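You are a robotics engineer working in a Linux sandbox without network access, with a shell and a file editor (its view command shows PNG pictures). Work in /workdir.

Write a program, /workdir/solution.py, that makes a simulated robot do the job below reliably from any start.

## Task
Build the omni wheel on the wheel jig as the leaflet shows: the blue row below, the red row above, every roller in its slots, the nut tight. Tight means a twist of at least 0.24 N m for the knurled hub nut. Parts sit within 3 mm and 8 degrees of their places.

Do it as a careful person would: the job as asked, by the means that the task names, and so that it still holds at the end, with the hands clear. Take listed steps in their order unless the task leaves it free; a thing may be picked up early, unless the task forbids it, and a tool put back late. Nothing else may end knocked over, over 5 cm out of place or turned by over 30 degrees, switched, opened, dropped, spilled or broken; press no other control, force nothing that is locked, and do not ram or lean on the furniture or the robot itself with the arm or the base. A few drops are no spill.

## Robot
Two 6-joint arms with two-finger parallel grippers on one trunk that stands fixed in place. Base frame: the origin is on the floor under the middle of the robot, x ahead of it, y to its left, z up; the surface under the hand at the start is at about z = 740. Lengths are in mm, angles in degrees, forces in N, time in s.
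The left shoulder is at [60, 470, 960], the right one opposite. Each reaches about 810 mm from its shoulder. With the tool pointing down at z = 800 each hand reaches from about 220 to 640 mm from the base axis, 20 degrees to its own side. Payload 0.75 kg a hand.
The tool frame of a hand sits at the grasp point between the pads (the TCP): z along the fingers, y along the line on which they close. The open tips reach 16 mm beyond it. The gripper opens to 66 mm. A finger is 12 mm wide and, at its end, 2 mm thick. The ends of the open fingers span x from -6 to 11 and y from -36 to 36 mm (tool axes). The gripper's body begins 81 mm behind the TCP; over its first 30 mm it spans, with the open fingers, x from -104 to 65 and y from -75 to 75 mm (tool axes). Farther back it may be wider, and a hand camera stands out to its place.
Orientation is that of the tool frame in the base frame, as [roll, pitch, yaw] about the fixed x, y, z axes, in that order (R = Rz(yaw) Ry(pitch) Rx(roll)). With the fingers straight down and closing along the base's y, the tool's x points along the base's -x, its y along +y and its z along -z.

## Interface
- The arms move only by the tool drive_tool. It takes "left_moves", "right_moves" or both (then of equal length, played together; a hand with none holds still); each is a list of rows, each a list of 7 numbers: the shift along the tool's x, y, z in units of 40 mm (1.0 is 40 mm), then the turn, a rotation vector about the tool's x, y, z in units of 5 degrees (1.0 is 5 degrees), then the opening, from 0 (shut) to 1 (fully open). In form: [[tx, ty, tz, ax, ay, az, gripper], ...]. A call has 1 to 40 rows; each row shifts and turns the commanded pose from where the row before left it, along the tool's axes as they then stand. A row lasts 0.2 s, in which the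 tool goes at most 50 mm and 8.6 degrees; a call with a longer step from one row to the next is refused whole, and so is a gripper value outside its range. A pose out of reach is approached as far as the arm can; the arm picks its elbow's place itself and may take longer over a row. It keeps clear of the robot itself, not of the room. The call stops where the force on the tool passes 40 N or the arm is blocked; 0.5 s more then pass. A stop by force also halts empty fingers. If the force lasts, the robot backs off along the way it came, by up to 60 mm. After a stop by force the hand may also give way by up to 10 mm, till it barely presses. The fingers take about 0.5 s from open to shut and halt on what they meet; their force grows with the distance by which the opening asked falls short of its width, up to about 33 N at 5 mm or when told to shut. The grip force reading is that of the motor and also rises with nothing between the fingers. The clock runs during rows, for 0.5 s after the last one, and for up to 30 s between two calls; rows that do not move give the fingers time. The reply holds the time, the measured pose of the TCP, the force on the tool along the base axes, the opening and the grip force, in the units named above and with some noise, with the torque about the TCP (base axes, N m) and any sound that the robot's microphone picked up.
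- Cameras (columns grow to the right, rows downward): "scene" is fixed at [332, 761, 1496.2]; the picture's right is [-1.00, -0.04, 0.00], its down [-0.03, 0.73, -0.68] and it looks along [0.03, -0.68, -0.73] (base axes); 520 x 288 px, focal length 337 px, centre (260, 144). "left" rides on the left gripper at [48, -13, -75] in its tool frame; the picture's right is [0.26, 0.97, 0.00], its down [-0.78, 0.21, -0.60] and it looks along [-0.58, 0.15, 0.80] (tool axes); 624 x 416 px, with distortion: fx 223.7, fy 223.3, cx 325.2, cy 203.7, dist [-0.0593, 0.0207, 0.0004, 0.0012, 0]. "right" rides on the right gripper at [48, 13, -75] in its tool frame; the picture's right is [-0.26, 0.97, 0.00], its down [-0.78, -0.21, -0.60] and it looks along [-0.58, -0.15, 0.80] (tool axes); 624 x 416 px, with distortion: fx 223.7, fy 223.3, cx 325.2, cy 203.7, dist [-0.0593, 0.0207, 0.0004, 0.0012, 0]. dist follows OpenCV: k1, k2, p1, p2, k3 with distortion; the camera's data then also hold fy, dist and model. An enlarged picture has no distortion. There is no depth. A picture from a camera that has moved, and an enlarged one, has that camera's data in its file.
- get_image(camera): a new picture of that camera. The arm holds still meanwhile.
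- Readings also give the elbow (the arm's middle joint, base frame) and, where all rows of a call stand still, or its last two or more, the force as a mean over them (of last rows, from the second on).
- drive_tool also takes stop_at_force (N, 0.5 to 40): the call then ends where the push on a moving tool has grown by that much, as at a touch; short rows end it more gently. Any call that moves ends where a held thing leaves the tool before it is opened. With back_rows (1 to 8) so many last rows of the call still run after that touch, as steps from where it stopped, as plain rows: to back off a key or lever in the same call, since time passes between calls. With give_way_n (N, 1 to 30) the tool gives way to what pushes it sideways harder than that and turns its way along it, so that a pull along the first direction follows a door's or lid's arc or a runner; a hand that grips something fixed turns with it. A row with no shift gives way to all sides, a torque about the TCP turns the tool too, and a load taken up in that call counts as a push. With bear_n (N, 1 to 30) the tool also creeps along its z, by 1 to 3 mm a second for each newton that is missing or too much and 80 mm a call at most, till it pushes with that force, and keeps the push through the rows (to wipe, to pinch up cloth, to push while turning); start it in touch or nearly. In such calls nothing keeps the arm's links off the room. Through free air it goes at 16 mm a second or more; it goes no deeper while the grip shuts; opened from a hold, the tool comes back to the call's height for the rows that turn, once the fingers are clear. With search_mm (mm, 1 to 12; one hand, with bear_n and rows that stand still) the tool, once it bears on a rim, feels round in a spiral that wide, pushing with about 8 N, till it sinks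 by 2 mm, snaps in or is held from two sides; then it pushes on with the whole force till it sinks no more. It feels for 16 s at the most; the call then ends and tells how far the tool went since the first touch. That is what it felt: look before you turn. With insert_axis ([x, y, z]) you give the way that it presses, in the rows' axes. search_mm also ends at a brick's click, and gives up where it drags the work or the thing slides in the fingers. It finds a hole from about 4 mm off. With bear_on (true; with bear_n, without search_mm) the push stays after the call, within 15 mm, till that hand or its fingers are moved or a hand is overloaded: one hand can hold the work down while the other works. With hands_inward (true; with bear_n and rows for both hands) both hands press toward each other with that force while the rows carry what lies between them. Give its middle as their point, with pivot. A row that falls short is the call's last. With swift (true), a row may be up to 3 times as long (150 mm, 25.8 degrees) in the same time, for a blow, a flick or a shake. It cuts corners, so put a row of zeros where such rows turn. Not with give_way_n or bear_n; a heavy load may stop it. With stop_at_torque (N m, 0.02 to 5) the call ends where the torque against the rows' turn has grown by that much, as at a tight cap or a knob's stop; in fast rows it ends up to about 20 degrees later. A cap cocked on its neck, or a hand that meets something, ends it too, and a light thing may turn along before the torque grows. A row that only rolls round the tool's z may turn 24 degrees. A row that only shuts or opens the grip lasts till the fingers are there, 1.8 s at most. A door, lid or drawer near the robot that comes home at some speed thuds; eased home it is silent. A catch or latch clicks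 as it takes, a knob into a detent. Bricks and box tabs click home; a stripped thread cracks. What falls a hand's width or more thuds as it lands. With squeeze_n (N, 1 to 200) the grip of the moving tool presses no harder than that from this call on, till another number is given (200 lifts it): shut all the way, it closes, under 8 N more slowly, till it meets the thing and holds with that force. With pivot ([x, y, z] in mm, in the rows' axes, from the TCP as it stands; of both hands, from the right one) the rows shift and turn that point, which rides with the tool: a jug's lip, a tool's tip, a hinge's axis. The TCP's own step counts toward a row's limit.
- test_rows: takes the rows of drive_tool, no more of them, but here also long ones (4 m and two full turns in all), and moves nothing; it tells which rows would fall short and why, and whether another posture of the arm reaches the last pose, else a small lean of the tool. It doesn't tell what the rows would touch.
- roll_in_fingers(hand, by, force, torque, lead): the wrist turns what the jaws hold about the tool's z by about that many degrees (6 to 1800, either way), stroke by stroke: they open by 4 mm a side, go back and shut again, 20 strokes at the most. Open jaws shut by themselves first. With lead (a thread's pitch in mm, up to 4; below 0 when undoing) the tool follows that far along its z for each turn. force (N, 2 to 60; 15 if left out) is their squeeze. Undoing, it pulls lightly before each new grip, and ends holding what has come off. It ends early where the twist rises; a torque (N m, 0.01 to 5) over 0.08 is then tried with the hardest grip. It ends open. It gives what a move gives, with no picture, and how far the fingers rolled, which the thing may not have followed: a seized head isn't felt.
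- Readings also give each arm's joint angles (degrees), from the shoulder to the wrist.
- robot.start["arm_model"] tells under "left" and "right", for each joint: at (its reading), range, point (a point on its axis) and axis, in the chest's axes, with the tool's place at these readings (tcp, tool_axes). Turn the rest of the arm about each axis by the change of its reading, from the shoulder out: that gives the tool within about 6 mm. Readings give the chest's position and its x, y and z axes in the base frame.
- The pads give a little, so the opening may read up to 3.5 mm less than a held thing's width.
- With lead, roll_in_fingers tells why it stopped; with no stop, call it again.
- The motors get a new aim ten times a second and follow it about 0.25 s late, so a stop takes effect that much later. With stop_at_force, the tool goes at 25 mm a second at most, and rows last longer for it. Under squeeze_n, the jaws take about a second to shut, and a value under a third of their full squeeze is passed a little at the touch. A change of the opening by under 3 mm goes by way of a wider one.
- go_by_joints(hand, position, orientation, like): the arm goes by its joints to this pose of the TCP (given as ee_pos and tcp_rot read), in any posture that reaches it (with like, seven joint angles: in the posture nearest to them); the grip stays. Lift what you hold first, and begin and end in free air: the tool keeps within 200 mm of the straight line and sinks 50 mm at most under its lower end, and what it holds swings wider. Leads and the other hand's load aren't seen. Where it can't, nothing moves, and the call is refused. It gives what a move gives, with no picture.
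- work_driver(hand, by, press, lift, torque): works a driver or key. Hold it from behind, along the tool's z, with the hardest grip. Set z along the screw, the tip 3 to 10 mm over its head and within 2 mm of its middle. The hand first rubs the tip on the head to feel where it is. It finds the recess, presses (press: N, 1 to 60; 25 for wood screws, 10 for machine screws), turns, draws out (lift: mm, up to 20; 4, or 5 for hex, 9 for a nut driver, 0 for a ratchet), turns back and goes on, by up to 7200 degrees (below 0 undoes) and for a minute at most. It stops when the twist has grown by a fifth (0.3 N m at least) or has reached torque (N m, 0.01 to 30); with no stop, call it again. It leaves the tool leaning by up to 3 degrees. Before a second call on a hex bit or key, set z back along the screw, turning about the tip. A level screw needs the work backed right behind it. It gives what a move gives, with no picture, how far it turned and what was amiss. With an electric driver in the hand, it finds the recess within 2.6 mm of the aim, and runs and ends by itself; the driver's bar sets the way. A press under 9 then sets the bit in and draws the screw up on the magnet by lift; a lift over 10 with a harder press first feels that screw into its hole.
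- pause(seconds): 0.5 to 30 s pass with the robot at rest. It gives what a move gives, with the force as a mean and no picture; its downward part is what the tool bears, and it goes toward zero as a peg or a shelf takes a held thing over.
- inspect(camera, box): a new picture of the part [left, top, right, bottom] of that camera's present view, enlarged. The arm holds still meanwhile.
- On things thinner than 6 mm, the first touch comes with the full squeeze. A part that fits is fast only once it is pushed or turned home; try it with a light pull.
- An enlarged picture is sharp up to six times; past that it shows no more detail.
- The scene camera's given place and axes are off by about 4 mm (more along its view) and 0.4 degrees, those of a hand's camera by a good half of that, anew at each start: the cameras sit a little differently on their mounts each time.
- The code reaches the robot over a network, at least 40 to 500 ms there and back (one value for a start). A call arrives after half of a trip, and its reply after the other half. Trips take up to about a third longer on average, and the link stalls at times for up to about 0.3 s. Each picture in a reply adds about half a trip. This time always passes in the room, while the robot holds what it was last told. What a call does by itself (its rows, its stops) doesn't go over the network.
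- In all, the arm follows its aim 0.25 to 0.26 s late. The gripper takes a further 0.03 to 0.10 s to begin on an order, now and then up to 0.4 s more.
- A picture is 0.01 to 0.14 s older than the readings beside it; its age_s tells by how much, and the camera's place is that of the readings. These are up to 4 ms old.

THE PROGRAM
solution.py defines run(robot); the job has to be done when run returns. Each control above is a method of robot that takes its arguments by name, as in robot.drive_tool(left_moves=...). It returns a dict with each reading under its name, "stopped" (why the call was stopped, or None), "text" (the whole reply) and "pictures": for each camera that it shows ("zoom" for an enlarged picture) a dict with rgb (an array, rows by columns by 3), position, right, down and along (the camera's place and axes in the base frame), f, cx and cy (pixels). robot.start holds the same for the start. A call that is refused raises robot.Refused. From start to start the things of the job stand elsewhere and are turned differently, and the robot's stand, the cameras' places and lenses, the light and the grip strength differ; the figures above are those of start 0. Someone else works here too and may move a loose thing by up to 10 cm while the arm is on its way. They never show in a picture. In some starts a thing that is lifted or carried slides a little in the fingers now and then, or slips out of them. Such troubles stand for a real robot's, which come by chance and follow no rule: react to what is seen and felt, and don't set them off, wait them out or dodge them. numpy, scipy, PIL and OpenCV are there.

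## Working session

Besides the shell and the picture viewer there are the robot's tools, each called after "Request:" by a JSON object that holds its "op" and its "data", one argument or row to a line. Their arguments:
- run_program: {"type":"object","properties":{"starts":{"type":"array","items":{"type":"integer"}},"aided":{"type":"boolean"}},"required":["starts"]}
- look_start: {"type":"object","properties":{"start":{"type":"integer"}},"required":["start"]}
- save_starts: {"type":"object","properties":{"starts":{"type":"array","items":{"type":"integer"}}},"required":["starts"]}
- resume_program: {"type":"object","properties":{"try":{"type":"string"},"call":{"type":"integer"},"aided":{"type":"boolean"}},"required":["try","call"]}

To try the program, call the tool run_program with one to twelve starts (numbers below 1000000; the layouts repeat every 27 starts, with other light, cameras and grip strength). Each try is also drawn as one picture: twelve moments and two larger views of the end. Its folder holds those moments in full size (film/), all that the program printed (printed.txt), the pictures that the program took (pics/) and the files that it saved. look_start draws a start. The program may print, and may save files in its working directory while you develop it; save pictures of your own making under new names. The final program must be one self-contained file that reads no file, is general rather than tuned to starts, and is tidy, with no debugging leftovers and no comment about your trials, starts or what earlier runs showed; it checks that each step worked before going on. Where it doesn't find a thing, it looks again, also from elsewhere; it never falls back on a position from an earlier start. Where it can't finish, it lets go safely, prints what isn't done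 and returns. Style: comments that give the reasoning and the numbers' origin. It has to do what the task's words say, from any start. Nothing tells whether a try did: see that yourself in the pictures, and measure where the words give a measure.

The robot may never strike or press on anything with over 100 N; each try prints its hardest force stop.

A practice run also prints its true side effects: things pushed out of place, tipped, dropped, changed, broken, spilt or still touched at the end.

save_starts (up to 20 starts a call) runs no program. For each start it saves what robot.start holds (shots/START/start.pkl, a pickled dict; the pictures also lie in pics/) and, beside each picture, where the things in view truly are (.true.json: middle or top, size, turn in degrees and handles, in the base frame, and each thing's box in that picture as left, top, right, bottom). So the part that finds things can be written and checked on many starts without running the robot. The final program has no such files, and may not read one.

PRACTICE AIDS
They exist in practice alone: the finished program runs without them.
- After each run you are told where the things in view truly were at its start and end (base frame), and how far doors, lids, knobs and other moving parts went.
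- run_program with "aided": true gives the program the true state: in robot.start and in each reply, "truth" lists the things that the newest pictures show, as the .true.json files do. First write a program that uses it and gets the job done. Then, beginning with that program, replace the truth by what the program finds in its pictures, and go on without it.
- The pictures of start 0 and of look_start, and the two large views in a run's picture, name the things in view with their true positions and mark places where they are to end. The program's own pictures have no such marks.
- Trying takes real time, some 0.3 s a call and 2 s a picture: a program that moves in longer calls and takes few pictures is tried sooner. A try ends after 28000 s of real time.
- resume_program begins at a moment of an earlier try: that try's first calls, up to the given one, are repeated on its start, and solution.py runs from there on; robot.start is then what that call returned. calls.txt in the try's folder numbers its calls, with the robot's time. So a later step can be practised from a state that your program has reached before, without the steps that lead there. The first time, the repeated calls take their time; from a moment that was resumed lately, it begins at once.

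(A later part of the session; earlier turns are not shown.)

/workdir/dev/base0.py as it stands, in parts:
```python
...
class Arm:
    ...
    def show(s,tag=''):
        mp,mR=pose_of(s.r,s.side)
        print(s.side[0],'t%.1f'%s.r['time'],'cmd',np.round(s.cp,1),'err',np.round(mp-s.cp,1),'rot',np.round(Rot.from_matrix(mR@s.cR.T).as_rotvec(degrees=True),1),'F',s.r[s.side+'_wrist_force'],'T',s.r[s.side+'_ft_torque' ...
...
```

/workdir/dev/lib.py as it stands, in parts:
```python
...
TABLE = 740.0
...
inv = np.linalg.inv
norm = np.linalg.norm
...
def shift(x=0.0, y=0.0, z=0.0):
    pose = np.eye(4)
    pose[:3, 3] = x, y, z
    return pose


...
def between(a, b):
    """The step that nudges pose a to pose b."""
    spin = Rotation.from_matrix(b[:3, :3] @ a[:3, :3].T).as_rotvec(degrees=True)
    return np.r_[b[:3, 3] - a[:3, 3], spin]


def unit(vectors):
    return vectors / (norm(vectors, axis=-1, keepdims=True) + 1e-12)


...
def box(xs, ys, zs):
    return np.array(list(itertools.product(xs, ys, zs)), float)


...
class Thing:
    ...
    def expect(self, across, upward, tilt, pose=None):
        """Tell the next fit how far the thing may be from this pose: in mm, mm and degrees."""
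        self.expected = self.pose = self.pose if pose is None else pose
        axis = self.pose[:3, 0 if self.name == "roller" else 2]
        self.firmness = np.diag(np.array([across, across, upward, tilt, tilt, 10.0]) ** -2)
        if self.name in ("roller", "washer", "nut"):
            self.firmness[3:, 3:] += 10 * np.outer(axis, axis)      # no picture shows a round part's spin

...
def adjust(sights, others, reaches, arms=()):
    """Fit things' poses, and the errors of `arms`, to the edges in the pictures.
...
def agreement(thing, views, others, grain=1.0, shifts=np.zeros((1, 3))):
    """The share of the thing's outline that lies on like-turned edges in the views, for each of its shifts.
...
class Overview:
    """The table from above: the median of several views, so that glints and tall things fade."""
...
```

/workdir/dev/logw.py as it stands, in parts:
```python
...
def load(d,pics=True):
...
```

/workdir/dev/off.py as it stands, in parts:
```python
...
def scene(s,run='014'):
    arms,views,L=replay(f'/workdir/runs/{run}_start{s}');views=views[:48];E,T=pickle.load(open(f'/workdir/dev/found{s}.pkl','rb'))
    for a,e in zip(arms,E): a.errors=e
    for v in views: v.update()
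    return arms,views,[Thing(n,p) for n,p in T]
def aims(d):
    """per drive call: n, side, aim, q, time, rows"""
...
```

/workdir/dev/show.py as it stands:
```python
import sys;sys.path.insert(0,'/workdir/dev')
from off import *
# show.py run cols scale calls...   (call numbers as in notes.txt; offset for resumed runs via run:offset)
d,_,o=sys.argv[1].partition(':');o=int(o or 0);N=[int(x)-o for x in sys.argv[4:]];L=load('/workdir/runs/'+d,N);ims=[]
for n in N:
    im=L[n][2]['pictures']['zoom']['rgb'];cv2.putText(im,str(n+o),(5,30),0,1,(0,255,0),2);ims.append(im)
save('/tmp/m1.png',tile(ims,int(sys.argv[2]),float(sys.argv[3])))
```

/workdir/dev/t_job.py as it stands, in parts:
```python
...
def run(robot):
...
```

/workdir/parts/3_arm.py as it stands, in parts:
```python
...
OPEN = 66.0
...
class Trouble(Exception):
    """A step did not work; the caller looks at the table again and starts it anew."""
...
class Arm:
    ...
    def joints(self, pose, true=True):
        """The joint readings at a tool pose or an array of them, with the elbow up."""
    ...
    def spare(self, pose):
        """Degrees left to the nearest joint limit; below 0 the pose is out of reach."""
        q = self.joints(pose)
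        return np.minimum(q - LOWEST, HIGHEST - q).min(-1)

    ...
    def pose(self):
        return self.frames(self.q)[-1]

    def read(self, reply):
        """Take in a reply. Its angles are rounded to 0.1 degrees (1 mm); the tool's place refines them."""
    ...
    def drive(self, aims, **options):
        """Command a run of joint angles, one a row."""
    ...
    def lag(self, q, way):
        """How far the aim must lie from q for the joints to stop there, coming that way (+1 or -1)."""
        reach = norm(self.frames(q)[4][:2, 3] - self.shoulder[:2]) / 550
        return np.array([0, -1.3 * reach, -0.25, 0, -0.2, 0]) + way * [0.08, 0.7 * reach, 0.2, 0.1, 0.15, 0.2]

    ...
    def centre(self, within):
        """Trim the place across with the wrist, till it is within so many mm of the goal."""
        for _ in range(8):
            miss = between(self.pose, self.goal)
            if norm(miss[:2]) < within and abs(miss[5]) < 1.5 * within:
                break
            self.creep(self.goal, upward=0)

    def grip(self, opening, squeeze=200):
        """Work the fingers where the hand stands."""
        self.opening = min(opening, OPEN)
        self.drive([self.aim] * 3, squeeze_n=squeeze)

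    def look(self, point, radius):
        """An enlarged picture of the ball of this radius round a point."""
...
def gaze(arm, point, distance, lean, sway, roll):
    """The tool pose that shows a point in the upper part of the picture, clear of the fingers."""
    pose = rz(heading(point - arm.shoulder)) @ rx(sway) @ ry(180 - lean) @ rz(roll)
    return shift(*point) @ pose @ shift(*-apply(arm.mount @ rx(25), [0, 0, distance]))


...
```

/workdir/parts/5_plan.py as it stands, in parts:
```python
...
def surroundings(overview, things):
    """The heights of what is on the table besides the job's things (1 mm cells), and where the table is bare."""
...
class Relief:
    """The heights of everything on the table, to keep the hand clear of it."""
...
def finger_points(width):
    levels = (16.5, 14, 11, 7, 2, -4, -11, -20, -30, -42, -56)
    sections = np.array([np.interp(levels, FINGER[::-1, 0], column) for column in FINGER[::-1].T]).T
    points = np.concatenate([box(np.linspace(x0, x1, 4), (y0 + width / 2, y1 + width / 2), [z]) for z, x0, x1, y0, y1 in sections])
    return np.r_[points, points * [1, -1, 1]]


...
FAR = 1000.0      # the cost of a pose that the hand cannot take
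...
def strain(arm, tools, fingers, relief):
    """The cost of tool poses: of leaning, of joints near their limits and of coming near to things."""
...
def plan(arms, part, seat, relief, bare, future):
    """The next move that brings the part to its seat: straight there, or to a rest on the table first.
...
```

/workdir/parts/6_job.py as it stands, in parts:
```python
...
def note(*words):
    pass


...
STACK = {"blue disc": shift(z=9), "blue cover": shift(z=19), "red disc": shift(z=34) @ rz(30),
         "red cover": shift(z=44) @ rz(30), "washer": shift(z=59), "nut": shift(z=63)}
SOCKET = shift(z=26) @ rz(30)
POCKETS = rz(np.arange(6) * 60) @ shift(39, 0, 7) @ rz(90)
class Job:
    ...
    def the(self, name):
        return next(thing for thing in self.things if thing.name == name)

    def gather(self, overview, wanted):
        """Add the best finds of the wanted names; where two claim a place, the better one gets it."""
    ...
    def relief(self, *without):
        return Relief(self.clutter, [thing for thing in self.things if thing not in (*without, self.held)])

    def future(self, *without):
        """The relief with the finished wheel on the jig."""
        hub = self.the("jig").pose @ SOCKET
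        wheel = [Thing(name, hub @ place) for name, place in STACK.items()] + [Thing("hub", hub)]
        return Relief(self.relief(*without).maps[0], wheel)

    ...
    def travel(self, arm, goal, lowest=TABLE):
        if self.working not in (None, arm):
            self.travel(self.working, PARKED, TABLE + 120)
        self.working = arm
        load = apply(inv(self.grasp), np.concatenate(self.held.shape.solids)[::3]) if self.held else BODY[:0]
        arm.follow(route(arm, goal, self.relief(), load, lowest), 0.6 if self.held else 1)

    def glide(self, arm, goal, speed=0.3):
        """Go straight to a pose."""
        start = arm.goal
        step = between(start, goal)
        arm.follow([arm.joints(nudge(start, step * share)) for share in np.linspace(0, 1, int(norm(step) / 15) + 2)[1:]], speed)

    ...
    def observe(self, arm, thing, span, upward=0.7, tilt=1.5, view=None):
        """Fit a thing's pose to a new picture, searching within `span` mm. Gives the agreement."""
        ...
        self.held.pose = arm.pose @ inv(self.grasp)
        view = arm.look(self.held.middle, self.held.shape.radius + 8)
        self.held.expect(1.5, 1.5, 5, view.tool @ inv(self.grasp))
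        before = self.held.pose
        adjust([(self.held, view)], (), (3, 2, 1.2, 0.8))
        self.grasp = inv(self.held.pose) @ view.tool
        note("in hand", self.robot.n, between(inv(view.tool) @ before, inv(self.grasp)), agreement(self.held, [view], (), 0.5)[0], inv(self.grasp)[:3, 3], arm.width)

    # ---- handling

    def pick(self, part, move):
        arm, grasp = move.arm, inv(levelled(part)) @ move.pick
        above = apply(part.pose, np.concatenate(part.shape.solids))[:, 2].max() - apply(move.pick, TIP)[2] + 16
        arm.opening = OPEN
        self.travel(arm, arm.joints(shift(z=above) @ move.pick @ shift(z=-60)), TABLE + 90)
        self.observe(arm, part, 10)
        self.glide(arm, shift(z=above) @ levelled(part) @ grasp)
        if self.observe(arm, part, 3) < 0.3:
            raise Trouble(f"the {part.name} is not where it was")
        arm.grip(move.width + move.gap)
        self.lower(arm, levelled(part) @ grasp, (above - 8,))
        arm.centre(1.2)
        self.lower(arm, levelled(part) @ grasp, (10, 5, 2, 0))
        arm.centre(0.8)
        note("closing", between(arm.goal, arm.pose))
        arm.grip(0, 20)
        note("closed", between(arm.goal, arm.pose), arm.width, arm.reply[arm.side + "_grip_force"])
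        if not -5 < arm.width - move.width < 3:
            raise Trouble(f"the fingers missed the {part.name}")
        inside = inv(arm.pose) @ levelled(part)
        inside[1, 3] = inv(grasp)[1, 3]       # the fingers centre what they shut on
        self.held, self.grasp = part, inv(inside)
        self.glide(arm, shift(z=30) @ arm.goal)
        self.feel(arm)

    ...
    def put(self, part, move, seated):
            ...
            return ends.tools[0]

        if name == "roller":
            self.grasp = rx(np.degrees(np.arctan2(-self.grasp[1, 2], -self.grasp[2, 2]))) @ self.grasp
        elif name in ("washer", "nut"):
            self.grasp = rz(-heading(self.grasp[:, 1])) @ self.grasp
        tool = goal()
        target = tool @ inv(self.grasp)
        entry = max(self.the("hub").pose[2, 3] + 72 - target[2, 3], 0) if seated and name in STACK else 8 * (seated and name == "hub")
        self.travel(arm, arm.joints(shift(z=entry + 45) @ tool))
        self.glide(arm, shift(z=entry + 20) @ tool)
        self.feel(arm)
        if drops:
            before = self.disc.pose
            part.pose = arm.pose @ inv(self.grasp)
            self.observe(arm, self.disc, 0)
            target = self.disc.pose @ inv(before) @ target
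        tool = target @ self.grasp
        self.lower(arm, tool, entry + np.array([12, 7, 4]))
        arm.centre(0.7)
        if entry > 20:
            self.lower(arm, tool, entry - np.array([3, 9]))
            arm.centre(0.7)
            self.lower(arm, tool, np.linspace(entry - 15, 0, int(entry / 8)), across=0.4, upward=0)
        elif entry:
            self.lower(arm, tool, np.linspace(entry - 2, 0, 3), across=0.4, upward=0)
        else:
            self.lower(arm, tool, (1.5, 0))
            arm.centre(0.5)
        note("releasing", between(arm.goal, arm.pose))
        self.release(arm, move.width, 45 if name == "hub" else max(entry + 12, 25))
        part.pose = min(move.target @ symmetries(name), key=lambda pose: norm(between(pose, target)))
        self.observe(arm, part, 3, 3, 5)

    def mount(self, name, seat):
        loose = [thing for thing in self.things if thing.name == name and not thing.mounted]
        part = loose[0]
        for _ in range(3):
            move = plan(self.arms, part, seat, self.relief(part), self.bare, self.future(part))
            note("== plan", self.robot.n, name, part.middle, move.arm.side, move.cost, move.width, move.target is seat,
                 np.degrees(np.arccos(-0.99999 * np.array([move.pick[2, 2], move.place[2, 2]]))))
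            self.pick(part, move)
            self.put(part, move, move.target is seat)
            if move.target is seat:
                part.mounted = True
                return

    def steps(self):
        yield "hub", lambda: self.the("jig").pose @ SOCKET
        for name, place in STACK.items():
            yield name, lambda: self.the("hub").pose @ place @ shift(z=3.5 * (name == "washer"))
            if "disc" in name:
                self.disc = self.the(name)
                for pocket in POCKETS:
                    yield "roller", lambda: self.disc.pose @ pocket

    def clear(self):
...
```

```bash
cd /workdir
export OMP_NUM_THREADS=1 && python3 - <<'E'
p='parts/3_arm.py';s=open(p).read()
s=s.replace("self.drive([self.aim] * 3, squeeze_n=squeeze)","self.drive([self.aim], squeeze_n=squeeze)")
s=s.replace("return np.array([0, -1.3 * reach, -0.25, 0, -0.2, 0]) + way * [0.08, 0.7 * reach,","return np.array([0, -1.35 * reach, -0.3, 0, -0.1, 0]) + way * [0.08, 0.6 * reach,")
s=s.replace("for _ in range(8):\n            miss = between(self.pose, self.goal)","for _ in range(12):\n            miss = between(self.pose, self.goal)")
open(p,'w').write(s)
p='parts/5_plan.py';s=open(p).read()
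s+='''

def viewpoints(arm, point, distance, count, relief):
    """Tool poses that show a point from steeply above and from sides as different as the arm can reach."""
    tools = np.array([gaze(arm, point, distance, *angles) for angles in box(range(-30, 51, 10), range(-30, 31, 15), (-90, 0, 90))])
    sights = unit((tools @ arm.mount)[:, :3, 3] - point)
    cost = 0.1 * strain(arm, shift(z=-20) @ tools, finger_points(OPEN), relief) + FAR * (arm.spare(tools) < 3)
    chosen = [np.argmin(cost + 10 * (1 - sights[:, 2]))]
    cost += 30 * np.maximum(0.82 - sights[:, 2], 0)
    while len(chosen) < count:
        chosen.append(np.argmin(cost - 4 * norm(sights[:, None] - sights[chosen], axis=2).min(1)))
    return [tools[i] for i in chosen if cost[i] < FAR / 20]
'''
open(p,'w').write(s)
p='parts/6_job.py';s=open(p).read()
s=s.replace("SOCKET = shift(z=26)","SOCKET = shift(z=28)")
s=s.replace('''    # ---- handling
''','''    def look_around(self, arm, point, distance, radius, count):
        views = []
        arm.opening = OPEN
        for tool in viewpoints(arm, point, distance, count, self.relief()):
            self.travel(arm, arm.joints(tool), TABLE + 90)
            arm.read(self.robot.pause(seconds=0.5))
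            views.append(arm.look(point, radius))
        return views

    def search(self, part, place):
        arm = min(self.arms, key=lambda arm: norm(arm.shoulder - place))
        views = self.look_around(arm, np.array([*place[:2], TABLE]), 280, 190, 5)
        self.things.remove(part)
        self.gather(Overview(views, np.repeat(place[:2], 2) + [-190, 190, -190, 190]), [part.name])

    def check(self, arm, part, seat):
        views = self.look_around(arm, np.array([*self.the("jig").pose[:2, 3], seat[2, 3] + 15]), 200, 68, 3)
        wheel = [thing for thing in self.things if thing.mounted or thing is part or thing.name == "jig"]
        for thing in wheel:
            thing.expect(2, 2, 3)
        adjust(list(itertools.product(wheel, views)), self.things, (3, 2, 1.2, 0.8))
        jig, hub = self.the("jig"), self.the("hub")
        note("check", self.robot.n, "jig", jig.pose[:3, 3], "hub", between(np.eye(4), inv(jig.pose @ SOCKET) @ hub.pose))
        for thing in wheel:
            if thing.name in STACK and thing is part:
                note("   ", thing.name, between(STACK[thing.name], inv(hub.pose) @ thing.pose), agreement(thing, views, self.things, 0.5)[0])
            elif thing.name == "roller" and thing is part:
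                local = min(inv(self.disc.pose @ POCKETS) @ thing.pose, key=lambda pose: norm(pose[:3, 3]))
                note("   ", thing.name, local[:3, 3], np.degrees(local[1:3, 0]), agreement(thing, views, self.things, 0.5)[0])

    # ---- handling
''')
s=s.replace('''        self.observe(arm, part, 3, 3, 5)
''','''        if seated:
            self.check(arm, part, move.target)
''')
s=s.replace("else 8 * (seated and name","else 6 * (seated and name")
s=s.replace("arm.centre(0.7)","arm.centre(0.8)").replace("arm.centre(0.5)","arm.centre(0.7)")
a=s.index("    def mount(");b=s.index("    def steps(")
s=s[:a]+'''    def mount(self, name, seat):
        for _ in range(5):
            part = [thing for thing in self.things if thing.name == name and not thing.mounted][-1]
            move = plan(self.arms, part, seat, self.relief(part), self.bare, self.future(part))
            note("== plan", self.robot.n, name, part.middle, move.arm.side, move.cost, move.width, move.target is seat,
                 np.degrees(np.arccos(-0.99999 * np.array([move.pick[2, 2], move.place[2, 2]]))))
            try:
                self.pick(part, move)
                self.put(part, move, move.target is seat)
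            except Trouble as trouble:
                note("TROUBLE", self.robot.n, trouble, move.arm.pose[:3, 3])
                self.held, move.arm.opening = None, OPEN
                self.glide(move.arm, shift(z=40) @ move.arm.goal)
                self.search(part, move.arm.pose[:3, 3])
                continue
            if move.target is seat:
                part.mounted = True
                return
        raise Trouble("gave up")

'''+s[b:]
s=s.replace('''                self.pick(part, move)
                self.put(part, move, False)
''','''                try:
                    self.pick(part, move)
                    self.put(part, move, False)
                except Trouble as trouble:
                    note("TROUBLE", self.robot.n, trouble, move.arm.pose[:3, 3])
                    self.held, move.arm.opening = None, OPEN
                    self.glide(move.arm, shift(z=40) @ move.arm.goal)
                    self.search(part, move.arm.pose[:3, 3])
                    return self.clear()
''')
open(p,'w').write(s)
E
echo '{"last":18}' > dev/cfg.json; ./build.sh dev/t_job.py; python3 - <<'E'
import sys;sys.path.insert(0,'/workdir/dev')
from off import *
for s in (0,8):
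  arms,views,th=scene(s);H,bare=surroundings(Overview(views[::2]),th);R=Relief(H,th)
  for a in arms:
    p=th[0].pose[:3,3]+[0,0,60]
    print([(unit((T@a.mount)[:3,3]-p).round(2).tolist(),T[:3,3].round().tolist()) for T in viewpoints(a,p,200,3,R)])
E
```

```text
[([-0.04, 0.13, 0.99], [522.0, 94.0, 912.0]), ([-0.5, -0.12, 0.86], [466.0, 64.0, 911.0]), ([0.01, 0.57, 0.82], [498.0, 92.0, 913.0])]
[([-0.26, -0.36, 0.89], [497.0, -22.0, 897.0]), ([-0.6, -0.06, 0.79], [457.0, 14.0, 902.0]), ([-0.44, -0.21, 0.87], [477.0, -4.0, 903.0])]
[([-0.2, 0.21, 0.96], [557.0, 148.0, 907.0]), ([-0.49, -0.18, 0.86], [522.0, 101.0, 911.0]), ([-0.06, 0.57, 0.82], [551.0, 132.0, 912.0])]
[([-0.39, -0.45, 0.81], [539.0, 11.0, 886.0]), ([-0.54, -0.31, 0.78], [522.0, 27.0, 891.0]), ([-0.39, -0.45, 0.81], [539.0, 11.0, 886.0])]
```

Request:
{"op": "run_program", "data": {
  "starts": [14,0,4,8],
  "aided": true
}}

```text
start 14: the program ran to its end; ended at 46188 s after 5658 calls; force stops 1, the hardest at 48 N; side effects: none; picture: runs/016_start14/film.png
truly, at the start (base frame, mm): hexagon hub middle [347.0, 226.0, 776.0], turned -80.0 degrees; blue slotted disc middle [405.0, 319.0, 758.0], turned -78.0 degrees; blue cover disc middle [374.0, 478.0, 756.0], turned -53.0 degrees; rubber roller middle [326.0, -130.0, 751.0], turned -39.0 degrees; rubber roller middle [420.0, -51.0, 759.0], turned 39.0 degrees; rubber roller middle [639.0, 49.0, 751.0], turned -124.0 degrees; rubber roller middle [629.0, -42.0, 751.0], turned -167.0 degrees; rubber roller middle [301.0, 289.0, 751.0], turned 158.0 degrees; rubber roller middle [327.0, 28.0, 751.0], turned -33.0 degrees; red slotted disc middle [531.0, 328.0, 758.0], turned -67.0 degrees; red cover disc middle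 [515.0, 526.0, 751.0], turned 3.0 degrees; rubber roller middle [470.0, 50.0, 759.0], turned 88.0 degrees; rubber roller middle [397.0, -156.0, 751.0], turned 130.0 degrees; rubber roller middle [465.0, 109.0, 751.0], turned -85.0 degrees; rubber roller middle [432.0, 235.0, 751.0], turned 96.0 degrees; rubber roller middle [581.0, -132.0, 751.0], turned -45.0 degrees
truly, at the end (base frame, mm): hexagon hub middle [510.0, 196.0, 804.0], turned 30.0 degrees; blue slotted disc middle [509.0, 196.0, 783.0], turned 150.0 degrees; blue cover disc middle [374.0, 479.0, 756.0], turned -53.0 degrees; rubber roller middle [509.0, 156.0, 785.0], turned -90.0 degrees; rubber roller middle [421.0, -51.0, 759.0], turned 39.0 degrees; rubber roller middle [629.0, -42.0, 751.0], turned -167.0 degrees; rubber roller middle [301.0, 289.0, 751.0], turned 158.0 degrees; rubber roller middle [327.0, 28.0, 751.0], turned -33.0 degrees; red slotted disc middle [530.0, 327.0, 758.0], turned -67.0 degrees; red cover disc middle [514.0, 526.0, 751.0], turned 3.0 degrees; rubber roller middle [469.0, 47.0, 759.0], turned 89.0 degrees; rubber roller middle [397.0, -156.0, 751.0], turned 130.0 degrees; rubber roller middle [465.0, 109.0, 751.0], turned -85.0 degrees; rubber roller middle [432.0, 235.0, 751.0], turned 96.0 degrees; rubber roller middle [581.0, -132.0, 751.0], turned -45.0 degrees; rubber roller middle [458.0, -143.0, 751.0], turned 144.0 degrees
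ValueError('not enough values to unpack (expected 2, got 0)')

start 0: the program ran to its end; ended at 2249 s after 1113 calls; force stops 0; side effects: none; picture: runs/016_start0/film.png
truly, at the start (base frame, mm): hexagon hub middle [304.0, 281.0, 776.0], turned -166.0 degrees; blue slotted disc middle [404.0, 200.0, 758.0], turned -85.0 degrees; blue cover disc middle [440.0, 376.0, 755.0], turned -154.0 degrees; rubber roller middle [335.0, -189.0, 751.0], turned 13.0 degrees; rubber roller middle [325.0, -128.0, 751.0], turned 175.0 degrees; rubber roller middle [591.0, -306.0, 751.0], turned 108.0 degrees; rubber roller middle [647.0, -282.0, 751.0], turned -150.0 degrees; rubber roller middle [442.0, -306.0, 751.0], turned -109.0 degrees; rubber roller middle [531.0, -40.0, 751.0], turned -123.0 degrees; red slotted disc middle [530.0, 194.0, 758.0], turned -74.0 degrees; red cover disc middle [594.0, 377.0, 751.0], turned 30.0 degrees; rubber roller middle [616.0, -158.0, 751.0], turned 43.0 degrees; rubber roller middle [445.0, 103.0, 751.0], turned -87.0 degrees; rubber roller middle [299.0, 91.0, 751.0], turned 63.0 degrees; rubber roller middle [617.0, -47.0, 751.0], turned -172.0 degrees; rubber roller middle [720.0, -237.0, 751.0], turned 82.0 degrees
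truly, at the end (base frame, mm): hexagon hub middle [510.0, 45.0, 804.0], turned -89.0 degrees; blue slotted disc middle [510.0, 45.0, 783.0], turned 149.0 degrees; blue cover disc middle [510.0, 45.0, 795.0], turned 91.0 degrees; rubber roller middle [489.0, 78.0, 810.0], turned 123.0 degrees; rubber roller middle [529.0, 80.0, 810.0], turned 62.0 degrees; rubber roller middle [510.0, 6.0, 785.0], turned 90.0 degrees; rubber roller middle [510.0, 84.0, 785.0], turned 90.0 degrees; rubber roller middle [476.0, 64.0, 785.0], turned 150.0 degrees; rubber roller middle [549.0, 46.0, 810.0], turned 2.0 degrees; red slotted disc middle [510.0, 45.0, 808.0], turned -118.0 degrees; red cover disc middle [510.0, 45.0, 820.0], turned -58.0 degrees; rubber roller middle [472.0, 43.0, 810.0], turned 2.0 degrees; rubber roller middle [544.0, 26.0, 785.0], turned 149.0 degrees; rubber roller middle [477.0, 26.0, 785.0], turned 30.0 degrees; rubber roller middle [530.0, 12.0, 810.0], turned 122.0 degrees; rubber roller middle [544.0, 64.0, 785.0], turned 29.0 degrees

start 4: the program ran to its end; ended at 2246 s after 1002 calls; force stops 0; side effects: none; picture: runs/016_start4/film.png
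truly, at the start (base frame, mm): hexagon hub middle [362.0, 180.0, 776.0], turned 96.0 degrees; blue slotted disc middle [446.0, 76.0, 758.0], turned -84.0 degrees; blue cover disc middle [414.0, 292.0, 748.0], turned 176.0 degrees; rubber roller middle [293.0, -204.0, 751.0], turned -134.0 degrees; rubber roller middle [586.0, -47.0, 751.0], turned 54.0 degrees; rubber roller middle [691.0, -399.0, 751.0], turned -91.0 degrees; rubber roller middle [572.0, -406.0, 751.0], turned -155.0 degrees; rubber roller middle [404.0, -240.0, 759.0], turned -71.0 degrees; rubber roller middle [406.0, -51.0, 751.0], turned 162.0 degrees; red slotted disc middle [572.0, 73.0, 758.0], turned -73.0 degrees; red cover disc middle [596.0, 260.0, 754.0], turned 161.0 degrees; rubber roller middle [473.0, -93.0, 761.0], turned -123.0 degrees; rubber roller middle [471.0, -156.0, 759.0], turned 148.0 degrees; rubber roller middle [408.0, -4.0, 751.0], turned -91.0 degrees; rubber roller middle [658.0, -231.0, 751.0], turned 2.0 degrees; rubber roller middle [684.0, -342.0, 751.0], turned -26.0 degrees
truly, at the end (base frame, mm): hexagon hub middle [510.0, -55.0, 804.0], turned -30.0 degrees; blue slotted disc middle [511.0, -55.0, 783.0], turned -150.0 degrees; blue cover disc middle [511.0, -55.0, 795.0], turned 90.0 degrees; rubber roller middle [528.0, -89.0, 810.0], turned -61.0 degrees; rubber roller middle [472.0, -54.0, 810.0], turned 178.0 degrees; rubber roller middle [476.0, -36.0, 785.0], turned -30.0 degrees; rubber roller middle [531.0, -22.0, 810.0], turned 58.0 degrees; red slotted disc middle [510.0, -55.0, 808.0], turned -61.0 degrees; red cover disc middle [511.0, -55.0, 820.0], turned 59.0 degrees; rubber roller middle [477.0, -74.0, 785.0], turned -149.0 degrees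; rubber roller middle [491.0, -88.0, 810.0], turned 59.0 degrees; rubber roller middle [549.0, -56.0, 810.0], turned -1.0 degrees; rubber roller middle [511.0, -94.0, 785.0], turned 91.0 degrees; rubber roller middle [545.0, -74.0, 785.0], turned -30.0 degrees; rubber roller middle [492.0, -20.0, 810.0], turned 119.0 degrees; brass hub washer middle [511.0, -55.0, 830.0], turned -44.0 degrees

start 8: the program ran to its end; ended at 2406 s after 1118 calls; force stops 0; side effects: none; picture: runs/016_start8/film.png
truly, at the start (base frame, mm): hexagon hub middle [464.0, 41.0, 776.0], turned 164.0 degrees; blue slotted disc middle [483.0, 245.0, 758.0], turned -76.0 degrees; blue cover disc middle [406.0, 382.0, 754.0], turned 65.0 degrees; rubber roller middle [602.0, 67.0, 761.0], turned 14.0 degrees; rubber roller middle [586.0, -268.0, 751.0], turned -57.0 degrees; rubber roller middle [560.0, -174.0, 759.0], turned -106.0 degrees; rubber roller middle [383.0, 132.0, 751.0], turned 28.0 degrees; rubber roller middle [601.0, 121.0, 761.0], turned -165.0 degrees; rubber roller middle [470.0, -178.0, 761.0], turned 173.0 degrees; red slotted disc middle [608.0, 258.0, 758.0], turned -65.0 degrees; red cover disc middle [639.0, 423.0, 754.0], turned 111.0 degrees; rubber roller middle [414.0, -87.0, 751.0], turned -174.0 degrees; rubber roller middle [678.0, -167.0, 751.0], turned -128.0 degrees; rubber roller middle [464.0, 144.0, 751.0], turned -137.0 degrees; rubber roller middle [341.0, -211.0, 751.0], turned -180.0 degrees; rubber roller middle [470.0, -21.0, 759.0], turned 90.0 degrees
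truly, at the end (base frame, mm): hexagon hub middle [560.0, 95.0, 804.0], turned -149.0 degrees; blue slotted disc middle [560.0, 95.0, 783.0], turned 33.0 degrees; blue cover disc middle [644.0, 52.0, 753.0], turned 141.0 degrees; rubber roller middle [527.0, 73.0, 785.0], turned -147.0 degrees; rubber roller middle [524.0, 113.0, 785.0], turned 152.0 degrees; rubber roller middle [592.0, 117.0, 785.0], turned -147.0 degrees; rubber roller middle [577.0, 130.0, 804.0], turned 62.0 degrees; rubber roller middle [540.0, 129.0, 804.0], turned -59.0 degrees; red slotted disc middle [560.0, 95.0, 801.0], turned -58.0 degrees; red cover disc middle [560.0, 95.0, 814.0], turned 62.0 degrees; rubber roller middle [580.0, 62.0, 804.0], turned -59.0 degrees; rubber roller middle [516.0, 179.0, 751.0], turned -81.0 degrees; rubber roller middle [541.0, 61.0, 805.0], turned 61.0 degrees; rubber roller middle [598.0, 97.0, 804.0], turned 2.0 degrees; rubber roller middle [521.0, 94.0, 804.0], turned 9.0 degrees; brass hub washer middle [560.0, 94.0, 829.0], turned -30.0 degrees
```

```bash
cd /workdir; du -sh runs; df -h . | tail -1; grep -v "^found\|^  at" runs/016_start14/notes.txt | awk '/STATE 3 /{p=1} p' | cut -c1-150 | head -70; tail -12 runs/016_start14/notes.txt; grep -c . runs/016_start14/notes.txt; tail -3 runs/016_start14/calls.txt | cut -c1-300
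```

```text
1.3G	runs
/dev/vda        252G  2.8G   79G   4% /
#### STATE 3 call 185
== plan 185 roller [325.0 -130.3 750.8] left 5.38 34.60 True [35.0 0.3]
saw 188 roller [0.4 -0.5 0.2 0.0 -0.0 0.1] 0.58
saw 190 roller [0.4 0.1 0.2 0.2 -0.1 0.2] 0.47
closing [-3.1 2.6 37.1 -0.2 0.0 -0.3]
closed [-2.7 2.9 37.9 -0.0 0.1 0.1] 0.00 8.70
TROUBLE 221 the fingers missed the roller [315.8 -121.8 797.8]
== plan 246 roller [325.2 -130.8 751.3] left 5.52 34.60 True [35.0 0.3]
saw 252 roller [-10.0 -10.0 0.0 0.0 0.0 0.0] 0.00
saw 254 roller [-3.0 -3.0 0.0 0.0 0.0 0.0] 0.00
TROUBLE 254 the roller is not where it was [328.0 56.0 801.3]
== plan 276 roller [468.3 49.8 759.4] left 3.03 34.60 True [20.0 0.3]
saw 279 roller [0.3 0.9 -0.0 -0.0 -1.2 0.6] 0.55
saw 281 roller [-0.1 -0.1 -0.0 -0.0 -0.7 -0.3] 0.53
TROUBLE 302 stopped in row 5 (left hand): the force on the tool passed its limit at 48 N (the readings are from after the stop); the commanded pose is
== plan 319 roller [325.7 -131.0 750.3] left 5.56 34.60 True [35.0 0.3]
saw 322 roller [-0.1 0.1 0.3 0.3 -0.2 0.4] 0.51
saw 324 roller [0.0 0.1 0.4 -0.2 0.2 -0.3] 0.53
closing [0.2 -0.1 -1.9 0.9 0.5 0.1]
closed [-0.1 -0.2 -2.7 0.6 0.6 0.2] 33.50 19.00
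in hand 335 [0.5 -0.5 -0.7 0.1 -0.0 -0.7] 0.67 [4.9 -0.5 9.5] 33.50
goal cost 3.78
in hand 340 [-0.3 0.2 1.0 -0.5 0.0 -0.5] 0.58 [4.6 -0.3 10.5] 33.90
saw 341 blue disc [0.3 -0.0 -0.2 0.2 0.0 -0.1] 0.45
releasing [0.2 -0.6 -0.5 -0.5 -0.1 -0.0]
check 365 jig [508.7 195.7 739.5] hub [0.1 0.2 0.7 -0.1 -0.2 120.2]
    roller [-0.3 -0.3 0.6] [-0.3 -1.3] 0.49
#### STATE 4 call 365
== plan 365 roller [395.9 -156.2 751.1] right 9.07 34.60 False [0.3 15.0]
saw 370 roller [-0.3 -0.3 0.1 0.4 -0.5 -0.4] 0.60
saw 372 roller [0.1 0.4 -0.0 0.1 -0.1 -0.7] 0.44
closing [-414.4 -591.6 -14.9 -93.4 29.9 -54.5]
closed [-414.3 -591.8 -15.0 -93.3 29.8 -54.5] 0.10 19.30
TROUBLE 2816 the fingers missed the roller [-17.0 -750.2 748.6]
Traceback (most recent call last):
  File "solution.py", line 1224, in mount
    self.pick(part, move)
    ~~~~~~~~~^^^^^^^^^^^^
  File "solution.py", line 1159, in pick
    raise Trouble(f"the fingers missed the {part.name}")
<run_path>.Trouble: the fingers missed the roller

During handling of the above exception, another exception occurred:

Traceback (most recent call last):
  File "solution.py", line 1295, in run
    job.mount(name,seat())
    ~~~~~~~~~^^^^^^^^^^^^^
  File "solution.py", line 1230, in mount
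    self.search(part, move.arm.pose[:3, 3])
    ~~~~~~~~~~~^^^^^^^^^^^^^^^^^^^^^^^^^^^^
  File "solution.py", line 1122, in search
    self.gather(Overview(views, np.repeat(place[:2], 2) + [-190, 190, -190, 190]), [part.name])
    ~~~~~~~~~~~^^^^^^^^^^^^^^^^^^^^^^^^^^^^^^^^^^^^^^^^^^^^^^^^^^^^^^^^^^^^^^^^^^^^^^^^^^^^^^^^
  File "solution.py", line 1026, in gather
    finds = [thing for name in dict.fromkeys(wanted) for thing in find(name, overview, self.things, wanted.count(name))]
                                                                  ~~~~^^^^^^^^^^^^^^^^^^^^^^^^^^^^^^^^^^^^^^^^^^^^^^^^^
  File "solution.py", line 762, in find
    adjust([(thing, view) for view in views], others, (3, 2, 1.5))
    ~~~~~~^^^^^^^^^^^^^^^^^^^^^^^^^^^^^^^^^^^^^^^^^^^^^^^^^^^^^^^^
  File "solution.py", line 581, in adjust
    things, views = [list(dict.fromkeys(column)) for column in zip(*sights)]
    ^^^^^^^^^^^^^
ValueError: not enough values to unpack (expected 2, got 0)

    ~~~~~~~~~~~^^^^^^^^^^^^^^^^^^^^^^^^^^^^^^^^^^^^^^^^^^^^^^^^^^^^^^^^^^^^^^^^^^^^^^^^^^^^^^^^
  File "solution.py", line 1026, in gather
    finds = [thing for name in dict.fromkeys(wanted) for thing in find(name, overview, self.things, wanted.count(name))]
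                                                                  ~~~~^^^^^^^^^^^^^^^^^^^^^^^^^^^^^^^^^^^^^^^^^^^^^^^^^
  File "solution.py", line 762, in find
    adjust([(thing, view) for view in views], others, (3, 2, 1.5))
    ~~~~~~^^^^^^^^^^^^^^^^^^^^^^^^^^^^^^^^^^^^^^^^^^^^^^^^^^^^^^^^
  File "solution.py", line 581, in adjust
    things, views = [list(dict.fromkeys(column)) for column in zip(*sights)]
    ^^^^^^^^^^^^^
ValueError: not enough values to unpack (expected 2, got 0)

164
5656 46186.0 s drive_tool
5657 46187.4 s pause
5658 46187.8 s inspect
```

```bash
cd /workdir
cat > /tmp/a.py <<'E'
import sys;sys.path.insert(0,'/workdir/dev')
from off import *
L=load('runs/016_start14',False)[:420]
import off;off.load=lambda d,p:L
for i,s,aim,q,t,n,J,r in aims('x'):
    if 186<=i<=197 or 368<=i<=378:
        extra=[l for l in r['text'].split('\n') if not l.startswith(('left_','right_','time','chest','left joints','right joints'))]
        print(i,n,s,'q',q.round(1),'aim-q',(aim-q).round(1),r[s+'_ee_pos'],r[s+'_wrist_force'],extra,r['stopped'])
print([k for k in L[192][2]])
E
python3 /tmp/a.py | cut -c1-420;  grep -A8 "saw 372" runs/016_start14/notes.txt
```

```text
186 40 left q [-75.4  42.1  72.2  34.4  37.1 124.2] aim-q [ 0.1 -0.2 -1.  -0.1 -0.1  1. ] [282.7, -115.9, 862.8] [-2.0, 8.5, 2.6] [] None
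187 2 left q [-75.5  43.7  71.9  34.   37.2 125. ] aim-q [ 0.2 -0.3 -0.6  0.2 -0.1  0. ] [281.3, -114.0, 847.1] [-2.9, 9.0, 2.0] [] None
189 23 left q [-73.8  53.2  62.4  33.4  36.6 127. ] aim-q [ 0.5  1.3 -2.8 -0.7  0.3  0.9] [304.2, -133.9, 803.7] [-2.9, 10.3, 3.1] [] None
191 1 left q [-73.7  53.3  62.   32.6  36.7 127.6] aim-q [ 0.4  1.2 -2.4  0.2  0.1  0.3] [304.2, -135.0, 804.5] [-3.3, 8.0, 1.8] [] None
192 4 left q [-73.6  53.3  62.   32.6  36.7 127.6] aim-q [ 0.3  3.2 -2.7  3.8 -1.6 -3.1] [304.7, -134.8, 804.5] [-2.3, 6.7, 1.7] ["left hand out of reach, approached as far as the arm can: row 1 (row 1: the arm would meet the robot's body; short by 4.0 mm and 0.0 degrees)"] None
193 2 left q [-73.6  53.3  61.9  32.6  36.7 127.6] aim-q [ 0.3  3.5 -2.7  6.3 -2.5 -5.2] [304.6, -134.9, 804.4] [-2.5, 6.6, 2.2] [] None
194 2 left q [-73.6  53.3  61.9  32.6  36.8 127.6] aim-q [ 0.3  3.8 -2.7  8.8 -3.4 -7.4] [304.7, -134.9, 804.2] [-2.0, 5.5, 1.8] [] None
195 2 left q [-73.6  53.3  61.9  32.6  36.8 127.6] aim-q [ 0.3  4.1 -2.7 11.3 -4.2 -9.4] [304.7, -134.9, 804.1] [-1.9, 6.3, 2.3] [] None
196 2 left q [-73.6  53.4  61.9  32.6  36.8 127.6] aim-q [  0.3   4.3  -2.6  13.7  -5.  -11.5] [304.8, -134.9, 804.0] [-0.5, 5.5, 0.7] [] None
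197 2 left q [-73.6  53.4  61.9  32.6  36.8 127.6] aim-q [  0.3   4.6  -2.6  16.2  -5.9 -13.6] [304.9, -134.9, 803.9] [-1.2, 4.3, 2.2] [] None
368 40 right q [ 13.3  59.7  14.2   1.4 111.2 -51. ] aim-q [ 17.3 -33.1  69.4  -2.9 -41.5 101.6] [603.3, -336.9, 944.4] [-5.5, -0.8, 0.7] ['right hand out of reach, approached as far as the arm can: row 13 (row 13: the arm is stretched; short by 4.0 mm and 1.0 degrees)', 'stops so far: 1, the hardest at 48 N'] None
369 11 right q [  8.8  27.6  79.7   3.   79.  -28. ] aim-q [ 35.1   0.3   9.1  -5.8 -17.6 122. ] [509.3, -390.1, 910.8] [10.5, 2.3, -1.1] ['stops so far: 1, the hardest at 48 N'] None
371 14 right q [  8.7  29.6  86.9   3.2  68.6 -28.6] aim-q [ 35.3   4.4   5.4  -6.  -17.  123.1] [504.1, -392.0, 859.0] [2.0, -0.1, 2.8] ['stops so far: 1, the hardest at 48 N'] None
373 1 right q [  8.7  29.6  87.    3.2  68.6 -28.6] aim-q [ 35.3   4.4   5.3  -6.  -17.  123.1] [503.8, -392.0, 858.5] [0.8, 0.4, 2.4] ['stops so far: 1, the hardest at 48 N'] None
374 40 right q [  8.6  36.8  92.  -25.6  95.9  54.4] aim-q [ 35.4   7.2   0.4  78.9 -32.   80.9] [402.0, -505.1, 850.0] [-1.3, 0.3, 1.7] ['stops so far: 1, the hardest at 48 N'] None
375 3 right q [  8.5  37.5  92.1 -26.3  98.9  59.9] aim-q [ 35.5   7.3   0.4  83.8 -34.1  78.4] [394.0, -508.5, 854.1] [0.8, 0.1, 1.9] ['stops so far: 1, the hardest at 48 N'] None
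376 40 right q [  8.5  32.9  90.2 -11.2 125.2  51.2] aim-q [ 35.5  -4.4   2.2 117.2 -75.8  47.9] [341.8, -460.1, 944.5] [1.5, 0.2, -4.6] ['right hand out of reach, approached as far as the arm can: row 18 (row 18: joint 5 at its end (1 is at the shoulder); short by 3.0 mm and 1.0 degrees)', 'stops so far: 1, the hardest at 48 N'] None
377 34 right q [  8.5  32.8  90.2 -11.  125.3  51.2] aim-q [ 35.5 -18.    2.3 158.2 -89.   14.6] [341.8, -459.5, 945.5] [7.2, 0.6, -4.7] ['right hand out of reach, approached as far as the arm can: row 1 (row 1: joint 5 at its end (1 is at the shoulder); short by 5.0 mm and 1.0 degrees)', 'stops so far: 1, the hardest at 48 N'] None
378 40 right q [  8.7  31.6  90.7  -8.5 125.4  51.8] aim-q [  35.3  -36.7    1.8 -169.  -115.2  -24.1] [338.1, -452.1, 949.6] [9.1, 0.3, -3.2] ['right hand out of reach, approached as far as the arm can: row 3 (row 3: joint 5 at its end (1 is at the shoulder); short by 6.0 mm and 1.0 degrees)', 'stops so far: 1, the hardest at 48 N'] None
['stopped', 'text', 'time', 'left_ee_pos', 'left_tcp_rot', 'left_wrist_force', 'left_ft_torque', 'left_gripper_width', 'left_grip_force', 'left_joint angles', 'left_elbow', 'left hand out of reach, approached as far as the arm can', 'right_ee_pos', 'right_tcp_rot', 'right_wrist_force', 'right_ft_torque', 'right_gripper_width', 'right_grip_force', 'right_joint angles', 'right_elbow', "left joints allow a turn about th
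saw 372 roller [0.1 0.4 -0.0 0.1 -0.1 -0.7] 0.44
  at 23.10 [-9.0 -350.2 66.9 -30.2 45.2 6.2] [0.8 0.1 1.9]
  at 10 [-414.4 -591.6 -24.9 -93.4 29.9 -54.5] [-0.3 0.2 -0.8]
  at 5 [-414.4 -591.6 -19.9 -93.4 29.9 -54.5] [0.1 -0.4 -0.3]
  at 2 [-414.4 -591.6 -16.9 -93.4 29.9 -54.5] [-0.2 0.5 1.0]
  at 0 [-414.4 -591.6 -14.9 -93.4 29.9 -54.5] [-0.4 -0.3 0.1]
closing [-414.4 -591.6 -14.9 -93.4 29.9 -54.5]
closed [-414.3 -591.8 -15.0 -93.3 29.8 -54.5] 0.10 19.30
TROUBLE 2816 the fingers missed the roller [-17.0 -750.2 748.6]
```

```bash
cd /workdir && cat > /tmp/a.py <<'E'
import sys;sys.path.insert(0,'/workdir/dev')
from off import *
L=load('runs/016_start14',False)[:420]
import off;off.load=lambda d,p:L
for i,s,aim,q,t,n,J,r in aims('x'):
    if 221<=i<=368 and (s=='right' or i in(222,223,224,301,302)):
        extra=[l for l in r['text'].split('\n') if not l.startswith(('left_','right_','time','chest','left joints','right joints','stops so'))]
        print(i,n,s,'q',q.round(0),'aim-q',(aim-q).round(1),extra)
E
python3 /tmp/a.py | cut -c1-320; for s in 0 4 8; do python3 - <<E
import sys;sys.path.insert(0,'/workdir/dev')
from off import *
print([(i,[v for k,v in r.items() if 'reach' in k],r.get('stopped')) for i,(n,kw,r) in enumerate(load('runs/016_start$s',False)) if 'reach' in r['text'] or r.get('stopped')])
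print([(i,l) for i,(n,kw,r) in enumerate(load('runs/016_start$s',False)) if n in('drive_tool','pause') for l in r['text'].split('\n') if not l.startswith(('left_','right_','time','chest','left joints','right joints','stops so'))][:12])
E
done; rm -rf runs/016_start14/pics
```

```text
222 40 left q [-73.  62.  26.  38.  68. 132.] aim-q [  0.    2.7  33.3  25.6 -46.8 -33.2] []
223 39 left q [-73.  67.  16.  37.  75. 136.] aim-q [  0.  -14.2  43.5  -4.8 -37.2  -7.3] ['left hand out of reach, approached as far as the arm can: row 12 (row 12: the arm is stretched; short by 3.0 mm and 1.0 degrees)']
224 40 left q [-73.  67.  17.  37.  75. 136.] aim-q [ 18.8 -24.   23.1  -9.6   4.  -34.6] ['left hand out of reach, approached as far as the arm can: row 1 (row 1: the arm is stretched; short by 9.0 mm and 1.0 degrees)']
227 40 right q [29. 13. 80. -1. 92.  1.] aim-q [ 0.2 -0.1 -0.9 -0.2  0.   0.1] []
228 29 right q [43. 35. 59. -4. 94. -3.] aim-q [ 6.2  0.6  0.2  1.1 -0.7  3.6] []
231 40 right q [ 36.  16.  95.  14.  64. -78.] aim-q [-0.3 -1.7  0.2  0.5 -0.4 -0.3] []
232 23 right q [  32.    5.  116.   24.   46. -120.] aim-q [-0.3 -1.  -0.2  0.5 -0.  -0.4] []
235 40 right q [  36.    8.  112.   19.   50. -107.] aim-q [ 24.9  16.6 -25.5 -32.7  23.4  91.2] ['right hand out of reach, approached as far as the arm can: row 8 (row 8: the arm would meet the other arm; short by 3.0 mm and 2.0 degrees)']
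236 19 right q [  36.    8.  112.   19.   50. -106.] aim-q [ 37.1  24.5 -37.6 -48.7  35.1 135.8] ['right hand out of reach, approached as far as the arm can: row 3 (row 3: the arm would meet the other arm; short by 3.0 mm and 2.0 degrees)']
239 40 right q [  33.   70.   17.   15.  121. -165.] aim-q [  2.6 -61.3  92.5   3.1 -69.6  59.5] ['right hand out of reach, approached as far as the arm can: row 33 (row 33: joint 2 at its end (1 is at the shoulder); short by 4.0 mm and 2.0 degrees)']
240 31 right q [  42.   71.   12.    5.  124. -166.] aim-q [ -3.9 -30.6  41.    4.4 -26.6  64.4] []
243 40 right q [  43.   71.   13.    4.  123. -175.] aim-q [  1.2 -25.1  33.8  -1.  -26.8  63.7] ['right hand out of reach, approached as far as the arm can: row 4 (row 4: joint 2, 6 at its end (1 is at the shoulder); short by 3.0 mm and 3.0 degrees)']
244 39 right q [ 20.  40.  72.  23.  91. -92.] aim-q [ 29.6 -40.7  46.9 -26.2 -50.8  93.8] []
247 40 right q [  28.   70.   19.   12.  119. -103.] aim-q [-10.9 -39.6  57.6   8.  -28.5  23. ] ['right hand out of reach, approached as far as the arm can: row 17 (row 17: joint 2 at its end (1 is at the shoulder); short by 6.0 mm and 2.0 degrees)']
248 29 right q [  4.  24.  73.   1.  87. -37.] aim-q [ -3.9 -44.8  36.8  -1.2   2.8  36.8] []
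301 5 left q [-60.  55.  66.  48.  57.  19.] aim-q [ 18.1   7.8  -0.5  45.4 -43.1 -22.9] []
302 5 left q [-61.  54.  67.  49.  56.  18.] aim-q [ 18.3   9.3  -1.7  50.  -42.  -28.1] ['stopped in row 5 (left hand): the force on the tool passed its limit at 48 N (the readings are from after the stop); the commanded pose is now the measured one']
368 40 right q [ 13.  60.  14.   1. 111. -51.] aim-q [ 17.3 -33.1  69.4  -2.9 -41.5 101.6] ['right hand out of reach, approached as far as the arm can: row 13 (row 13: the arm is stretched; short by 4.0 mm and 1.0 degrees)']
[]
[]
[(234, [], 'stopped in row 9 (right hand): the held thing left the tool; the commanded pose is now the measured one')]
[(234, 'stopped in row 9 (right hand): the held thing left the tool; the commanded pose is now the measured one')]
[(574, ['row 4 (row 4: joint 2 at its end (1 is at the shoulder); short by 4.0 mm and 0.0 degrees)'], None)]
[(574, 'left hand out of reach, approached as far as the arm can: row 4 (row 4: joint 2 at its end (1 is at the shoulder); short by 4.0 mm and 0.0 degrees)')]
```

```bash
cd /workdir && for s in 0 4 8; do echo "--- $s"; grep "^    \|TROUBLE" runs/016_start$s/notes.txt | cut -c1-150 | tr -s ' ' | paste - - ; done; grep "^check" runs/016_start0/notes.txt | head -8
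```

```text
--- 0
 blue disc [0.4 0.2 1.1 0.1 0.0 121.4] 0.63	 roller [-1.4 -0.1 0.4] [-2.9 1.8] 0.56
 roller [1.2 -0.8 0.6] [3.8 -0.2] 0.21	 roller [1.0 1.4 -0.3] [-1.0 -1.0] 0.29
 roller [-0.1 0.1 1.0] [4.8 -3.9] 0.25	 roller [-0.0 -0.3 0.3] [0.7 0.2] 0.53
 roller [-1.0 0.0 0.7] [-0.1 -0.3] 0.57	 blue cover [-0.0 0.4 1.3 0.4 -0.1 120.7] 0.66
 red disc [-0.3 0.1 0.9 0.7 -0.0 179.9] 0.65	 roller [-0.6 0.0 0.3] [0.2 0.8] 0.53
 roller [-0.2 -0.0 0.1] [1.2 1.2] 0.45	 roller [0.4 0.1 0.3] [-0.9 -2.0] 0.40
 roller [0.7 -0.2 1.9] [0.4 -0.8] 0.46	 roller [-0.8 -0.2 1.1] [1.2 -1.8] 0.46
 roller [-0.1 0.1 0.3] [0.5 1.4] 0.46	 red cover [-0.2 -0.1 1.4 -0.2 0.6 119.5] 0.70
 washer [0.5 -0.1 1.3 -1.0 -0.8 48.8] 0.85	
--- 4
TROUBLE 234 stopped in row 9 (right hand): the held thing left the tool; the commanded pose is now the measured one [444.7 70.8 798.5]	 blue disc [0.0 0.6 1.1 0.6 0.1 -1.0] 0.62
 roller [-0.7 0.2 0.5] [-0.3 -1.1] 0.49	 roller [-1.1 0.2 0.4] [0.6 2.3] 0.53
 roller [-0.1 -0.4 0.3] [-0.7 -0.6] 0.51	 roller [1.0 -0.3 0.8] [0.0 -1.0] 0.53
 roller [-0.3 -0.2 0.2] [-0.5 0.1] 0.56	 roller [-0.9 -0.2 0.9] [-0.5 -1.2] 0.44
 blue cover [0.4 -0.3 1.3 -0.1 -0.3 0.9] 0.69	 red disc [0.1 0.1 1.1 -0.5 -0.6 60.4] 0.67
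 roller [-0.6 0.4 0.5] [-1.0 -1.4] 0.53	 roller [-0.0 -0.3 0.6] [0.3 -1.4] 0.50
 roller [-0.1 0.0 0.7] [-0.7 -1.8] 0.47	 roller [1.0 -0.3 0.7] [-0.2 1.5] 0.49
 roller [-0.0 0.3 0.7] [-0.8 -1.7] 0.48	 roller [-1.0 -0.2 0.6] [1.1 1.0] 0.49
 red cover [0.2 0.3 1.2 0.6 0.0 -61.8] 0.69	 washer [0.9 0.3 1.0 0.7 0.0 -0.2] 0.84
--- 8
 blue disc [-0.0 0.3 1.0 -0.1 -0.5 60.8] 0.59	 roller [0.7 -0.4 0.8] [-1.2 -1.3] 0.45
TROUBLE 331 the roller is not where it was [377.5 215.8 795.7]	 roller [-0.7 -0.0 1.1] [0.0 2.0] 0.46
 roller [0.8 -0.7 2.6] [0.5 0.3] 0.47	 roller [-0.4 -0.3 0.3] [-0.5 -0.5] 0.50
 roller [0.5 0.2 0.6] [-0.8 -1.1] 0.50	 roller [1.8 2.6 -0.1] [2.9 0.7] 0.01
 blue cover [-0.6 0.1 -3.4 0.2 0.1 61.8] 0.46	 red disc [-0.1 -0.1 -5.2 -0.3 -0.0 0.6] 0.61
 roller [-0.6 -0.1 1.1] [1.6 2.3] 0.53	 roller [-0.7 -0.2 0.8] [-0.1 -1.8] 0.48
 roller [-0.1 0.4 1.5] [-0.4 0.5] 0.40	 roller [-1.4 -1.1 3.8] [0.7 -0.1] 0.39
 roller [0.6 0.1 0.9] [0.7 2.6] 0.51	 roller [0.9 0.2 0.9] [-0.4 -2.0] 0.49
 red cover [0.2 -0.2 -5.0 -0.1 0.1 -59.7] 0.74	 washer [0.0 -1.0 0.7 -0.2 -3.2 179.3] 0.83
check 204 jig [511.0 48.6 739.7] hub [-0.1 -0.4 0.7 -0.5 0.5 120.3]
check 249 jig [510.9 48.5 739.4] hub [0.2 -0.1 0.7 -0.3 0.3 119.3]
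check 291 jig [511.2 48.5 739.3] hub [-0.7 -0.1 0.9 0.7 0.6 117.8]
check 339 jig [511.1 48.4 739.5] hub [0.0 -1.1 0.6 -0.8 0.4 114.9]
check 434 jig [511.2 48.6 739.4] hub [-0.1 -1.2 1.3 -1.9 0.2 115.5]
check 509 jig [511.1 48.7 739.1] hub [-0.1 -0.2 1.5 -0.3 0.4 117.4]
check 589 jig [511.2 48.6 739.4] hub [-0.2 0.4 1.2 -0.4 0.7 117.5]
check 631 jig [511.1 48.5 739.4] hub [0.9 0.1 0.7 -0.6 0.4 118.6]
```

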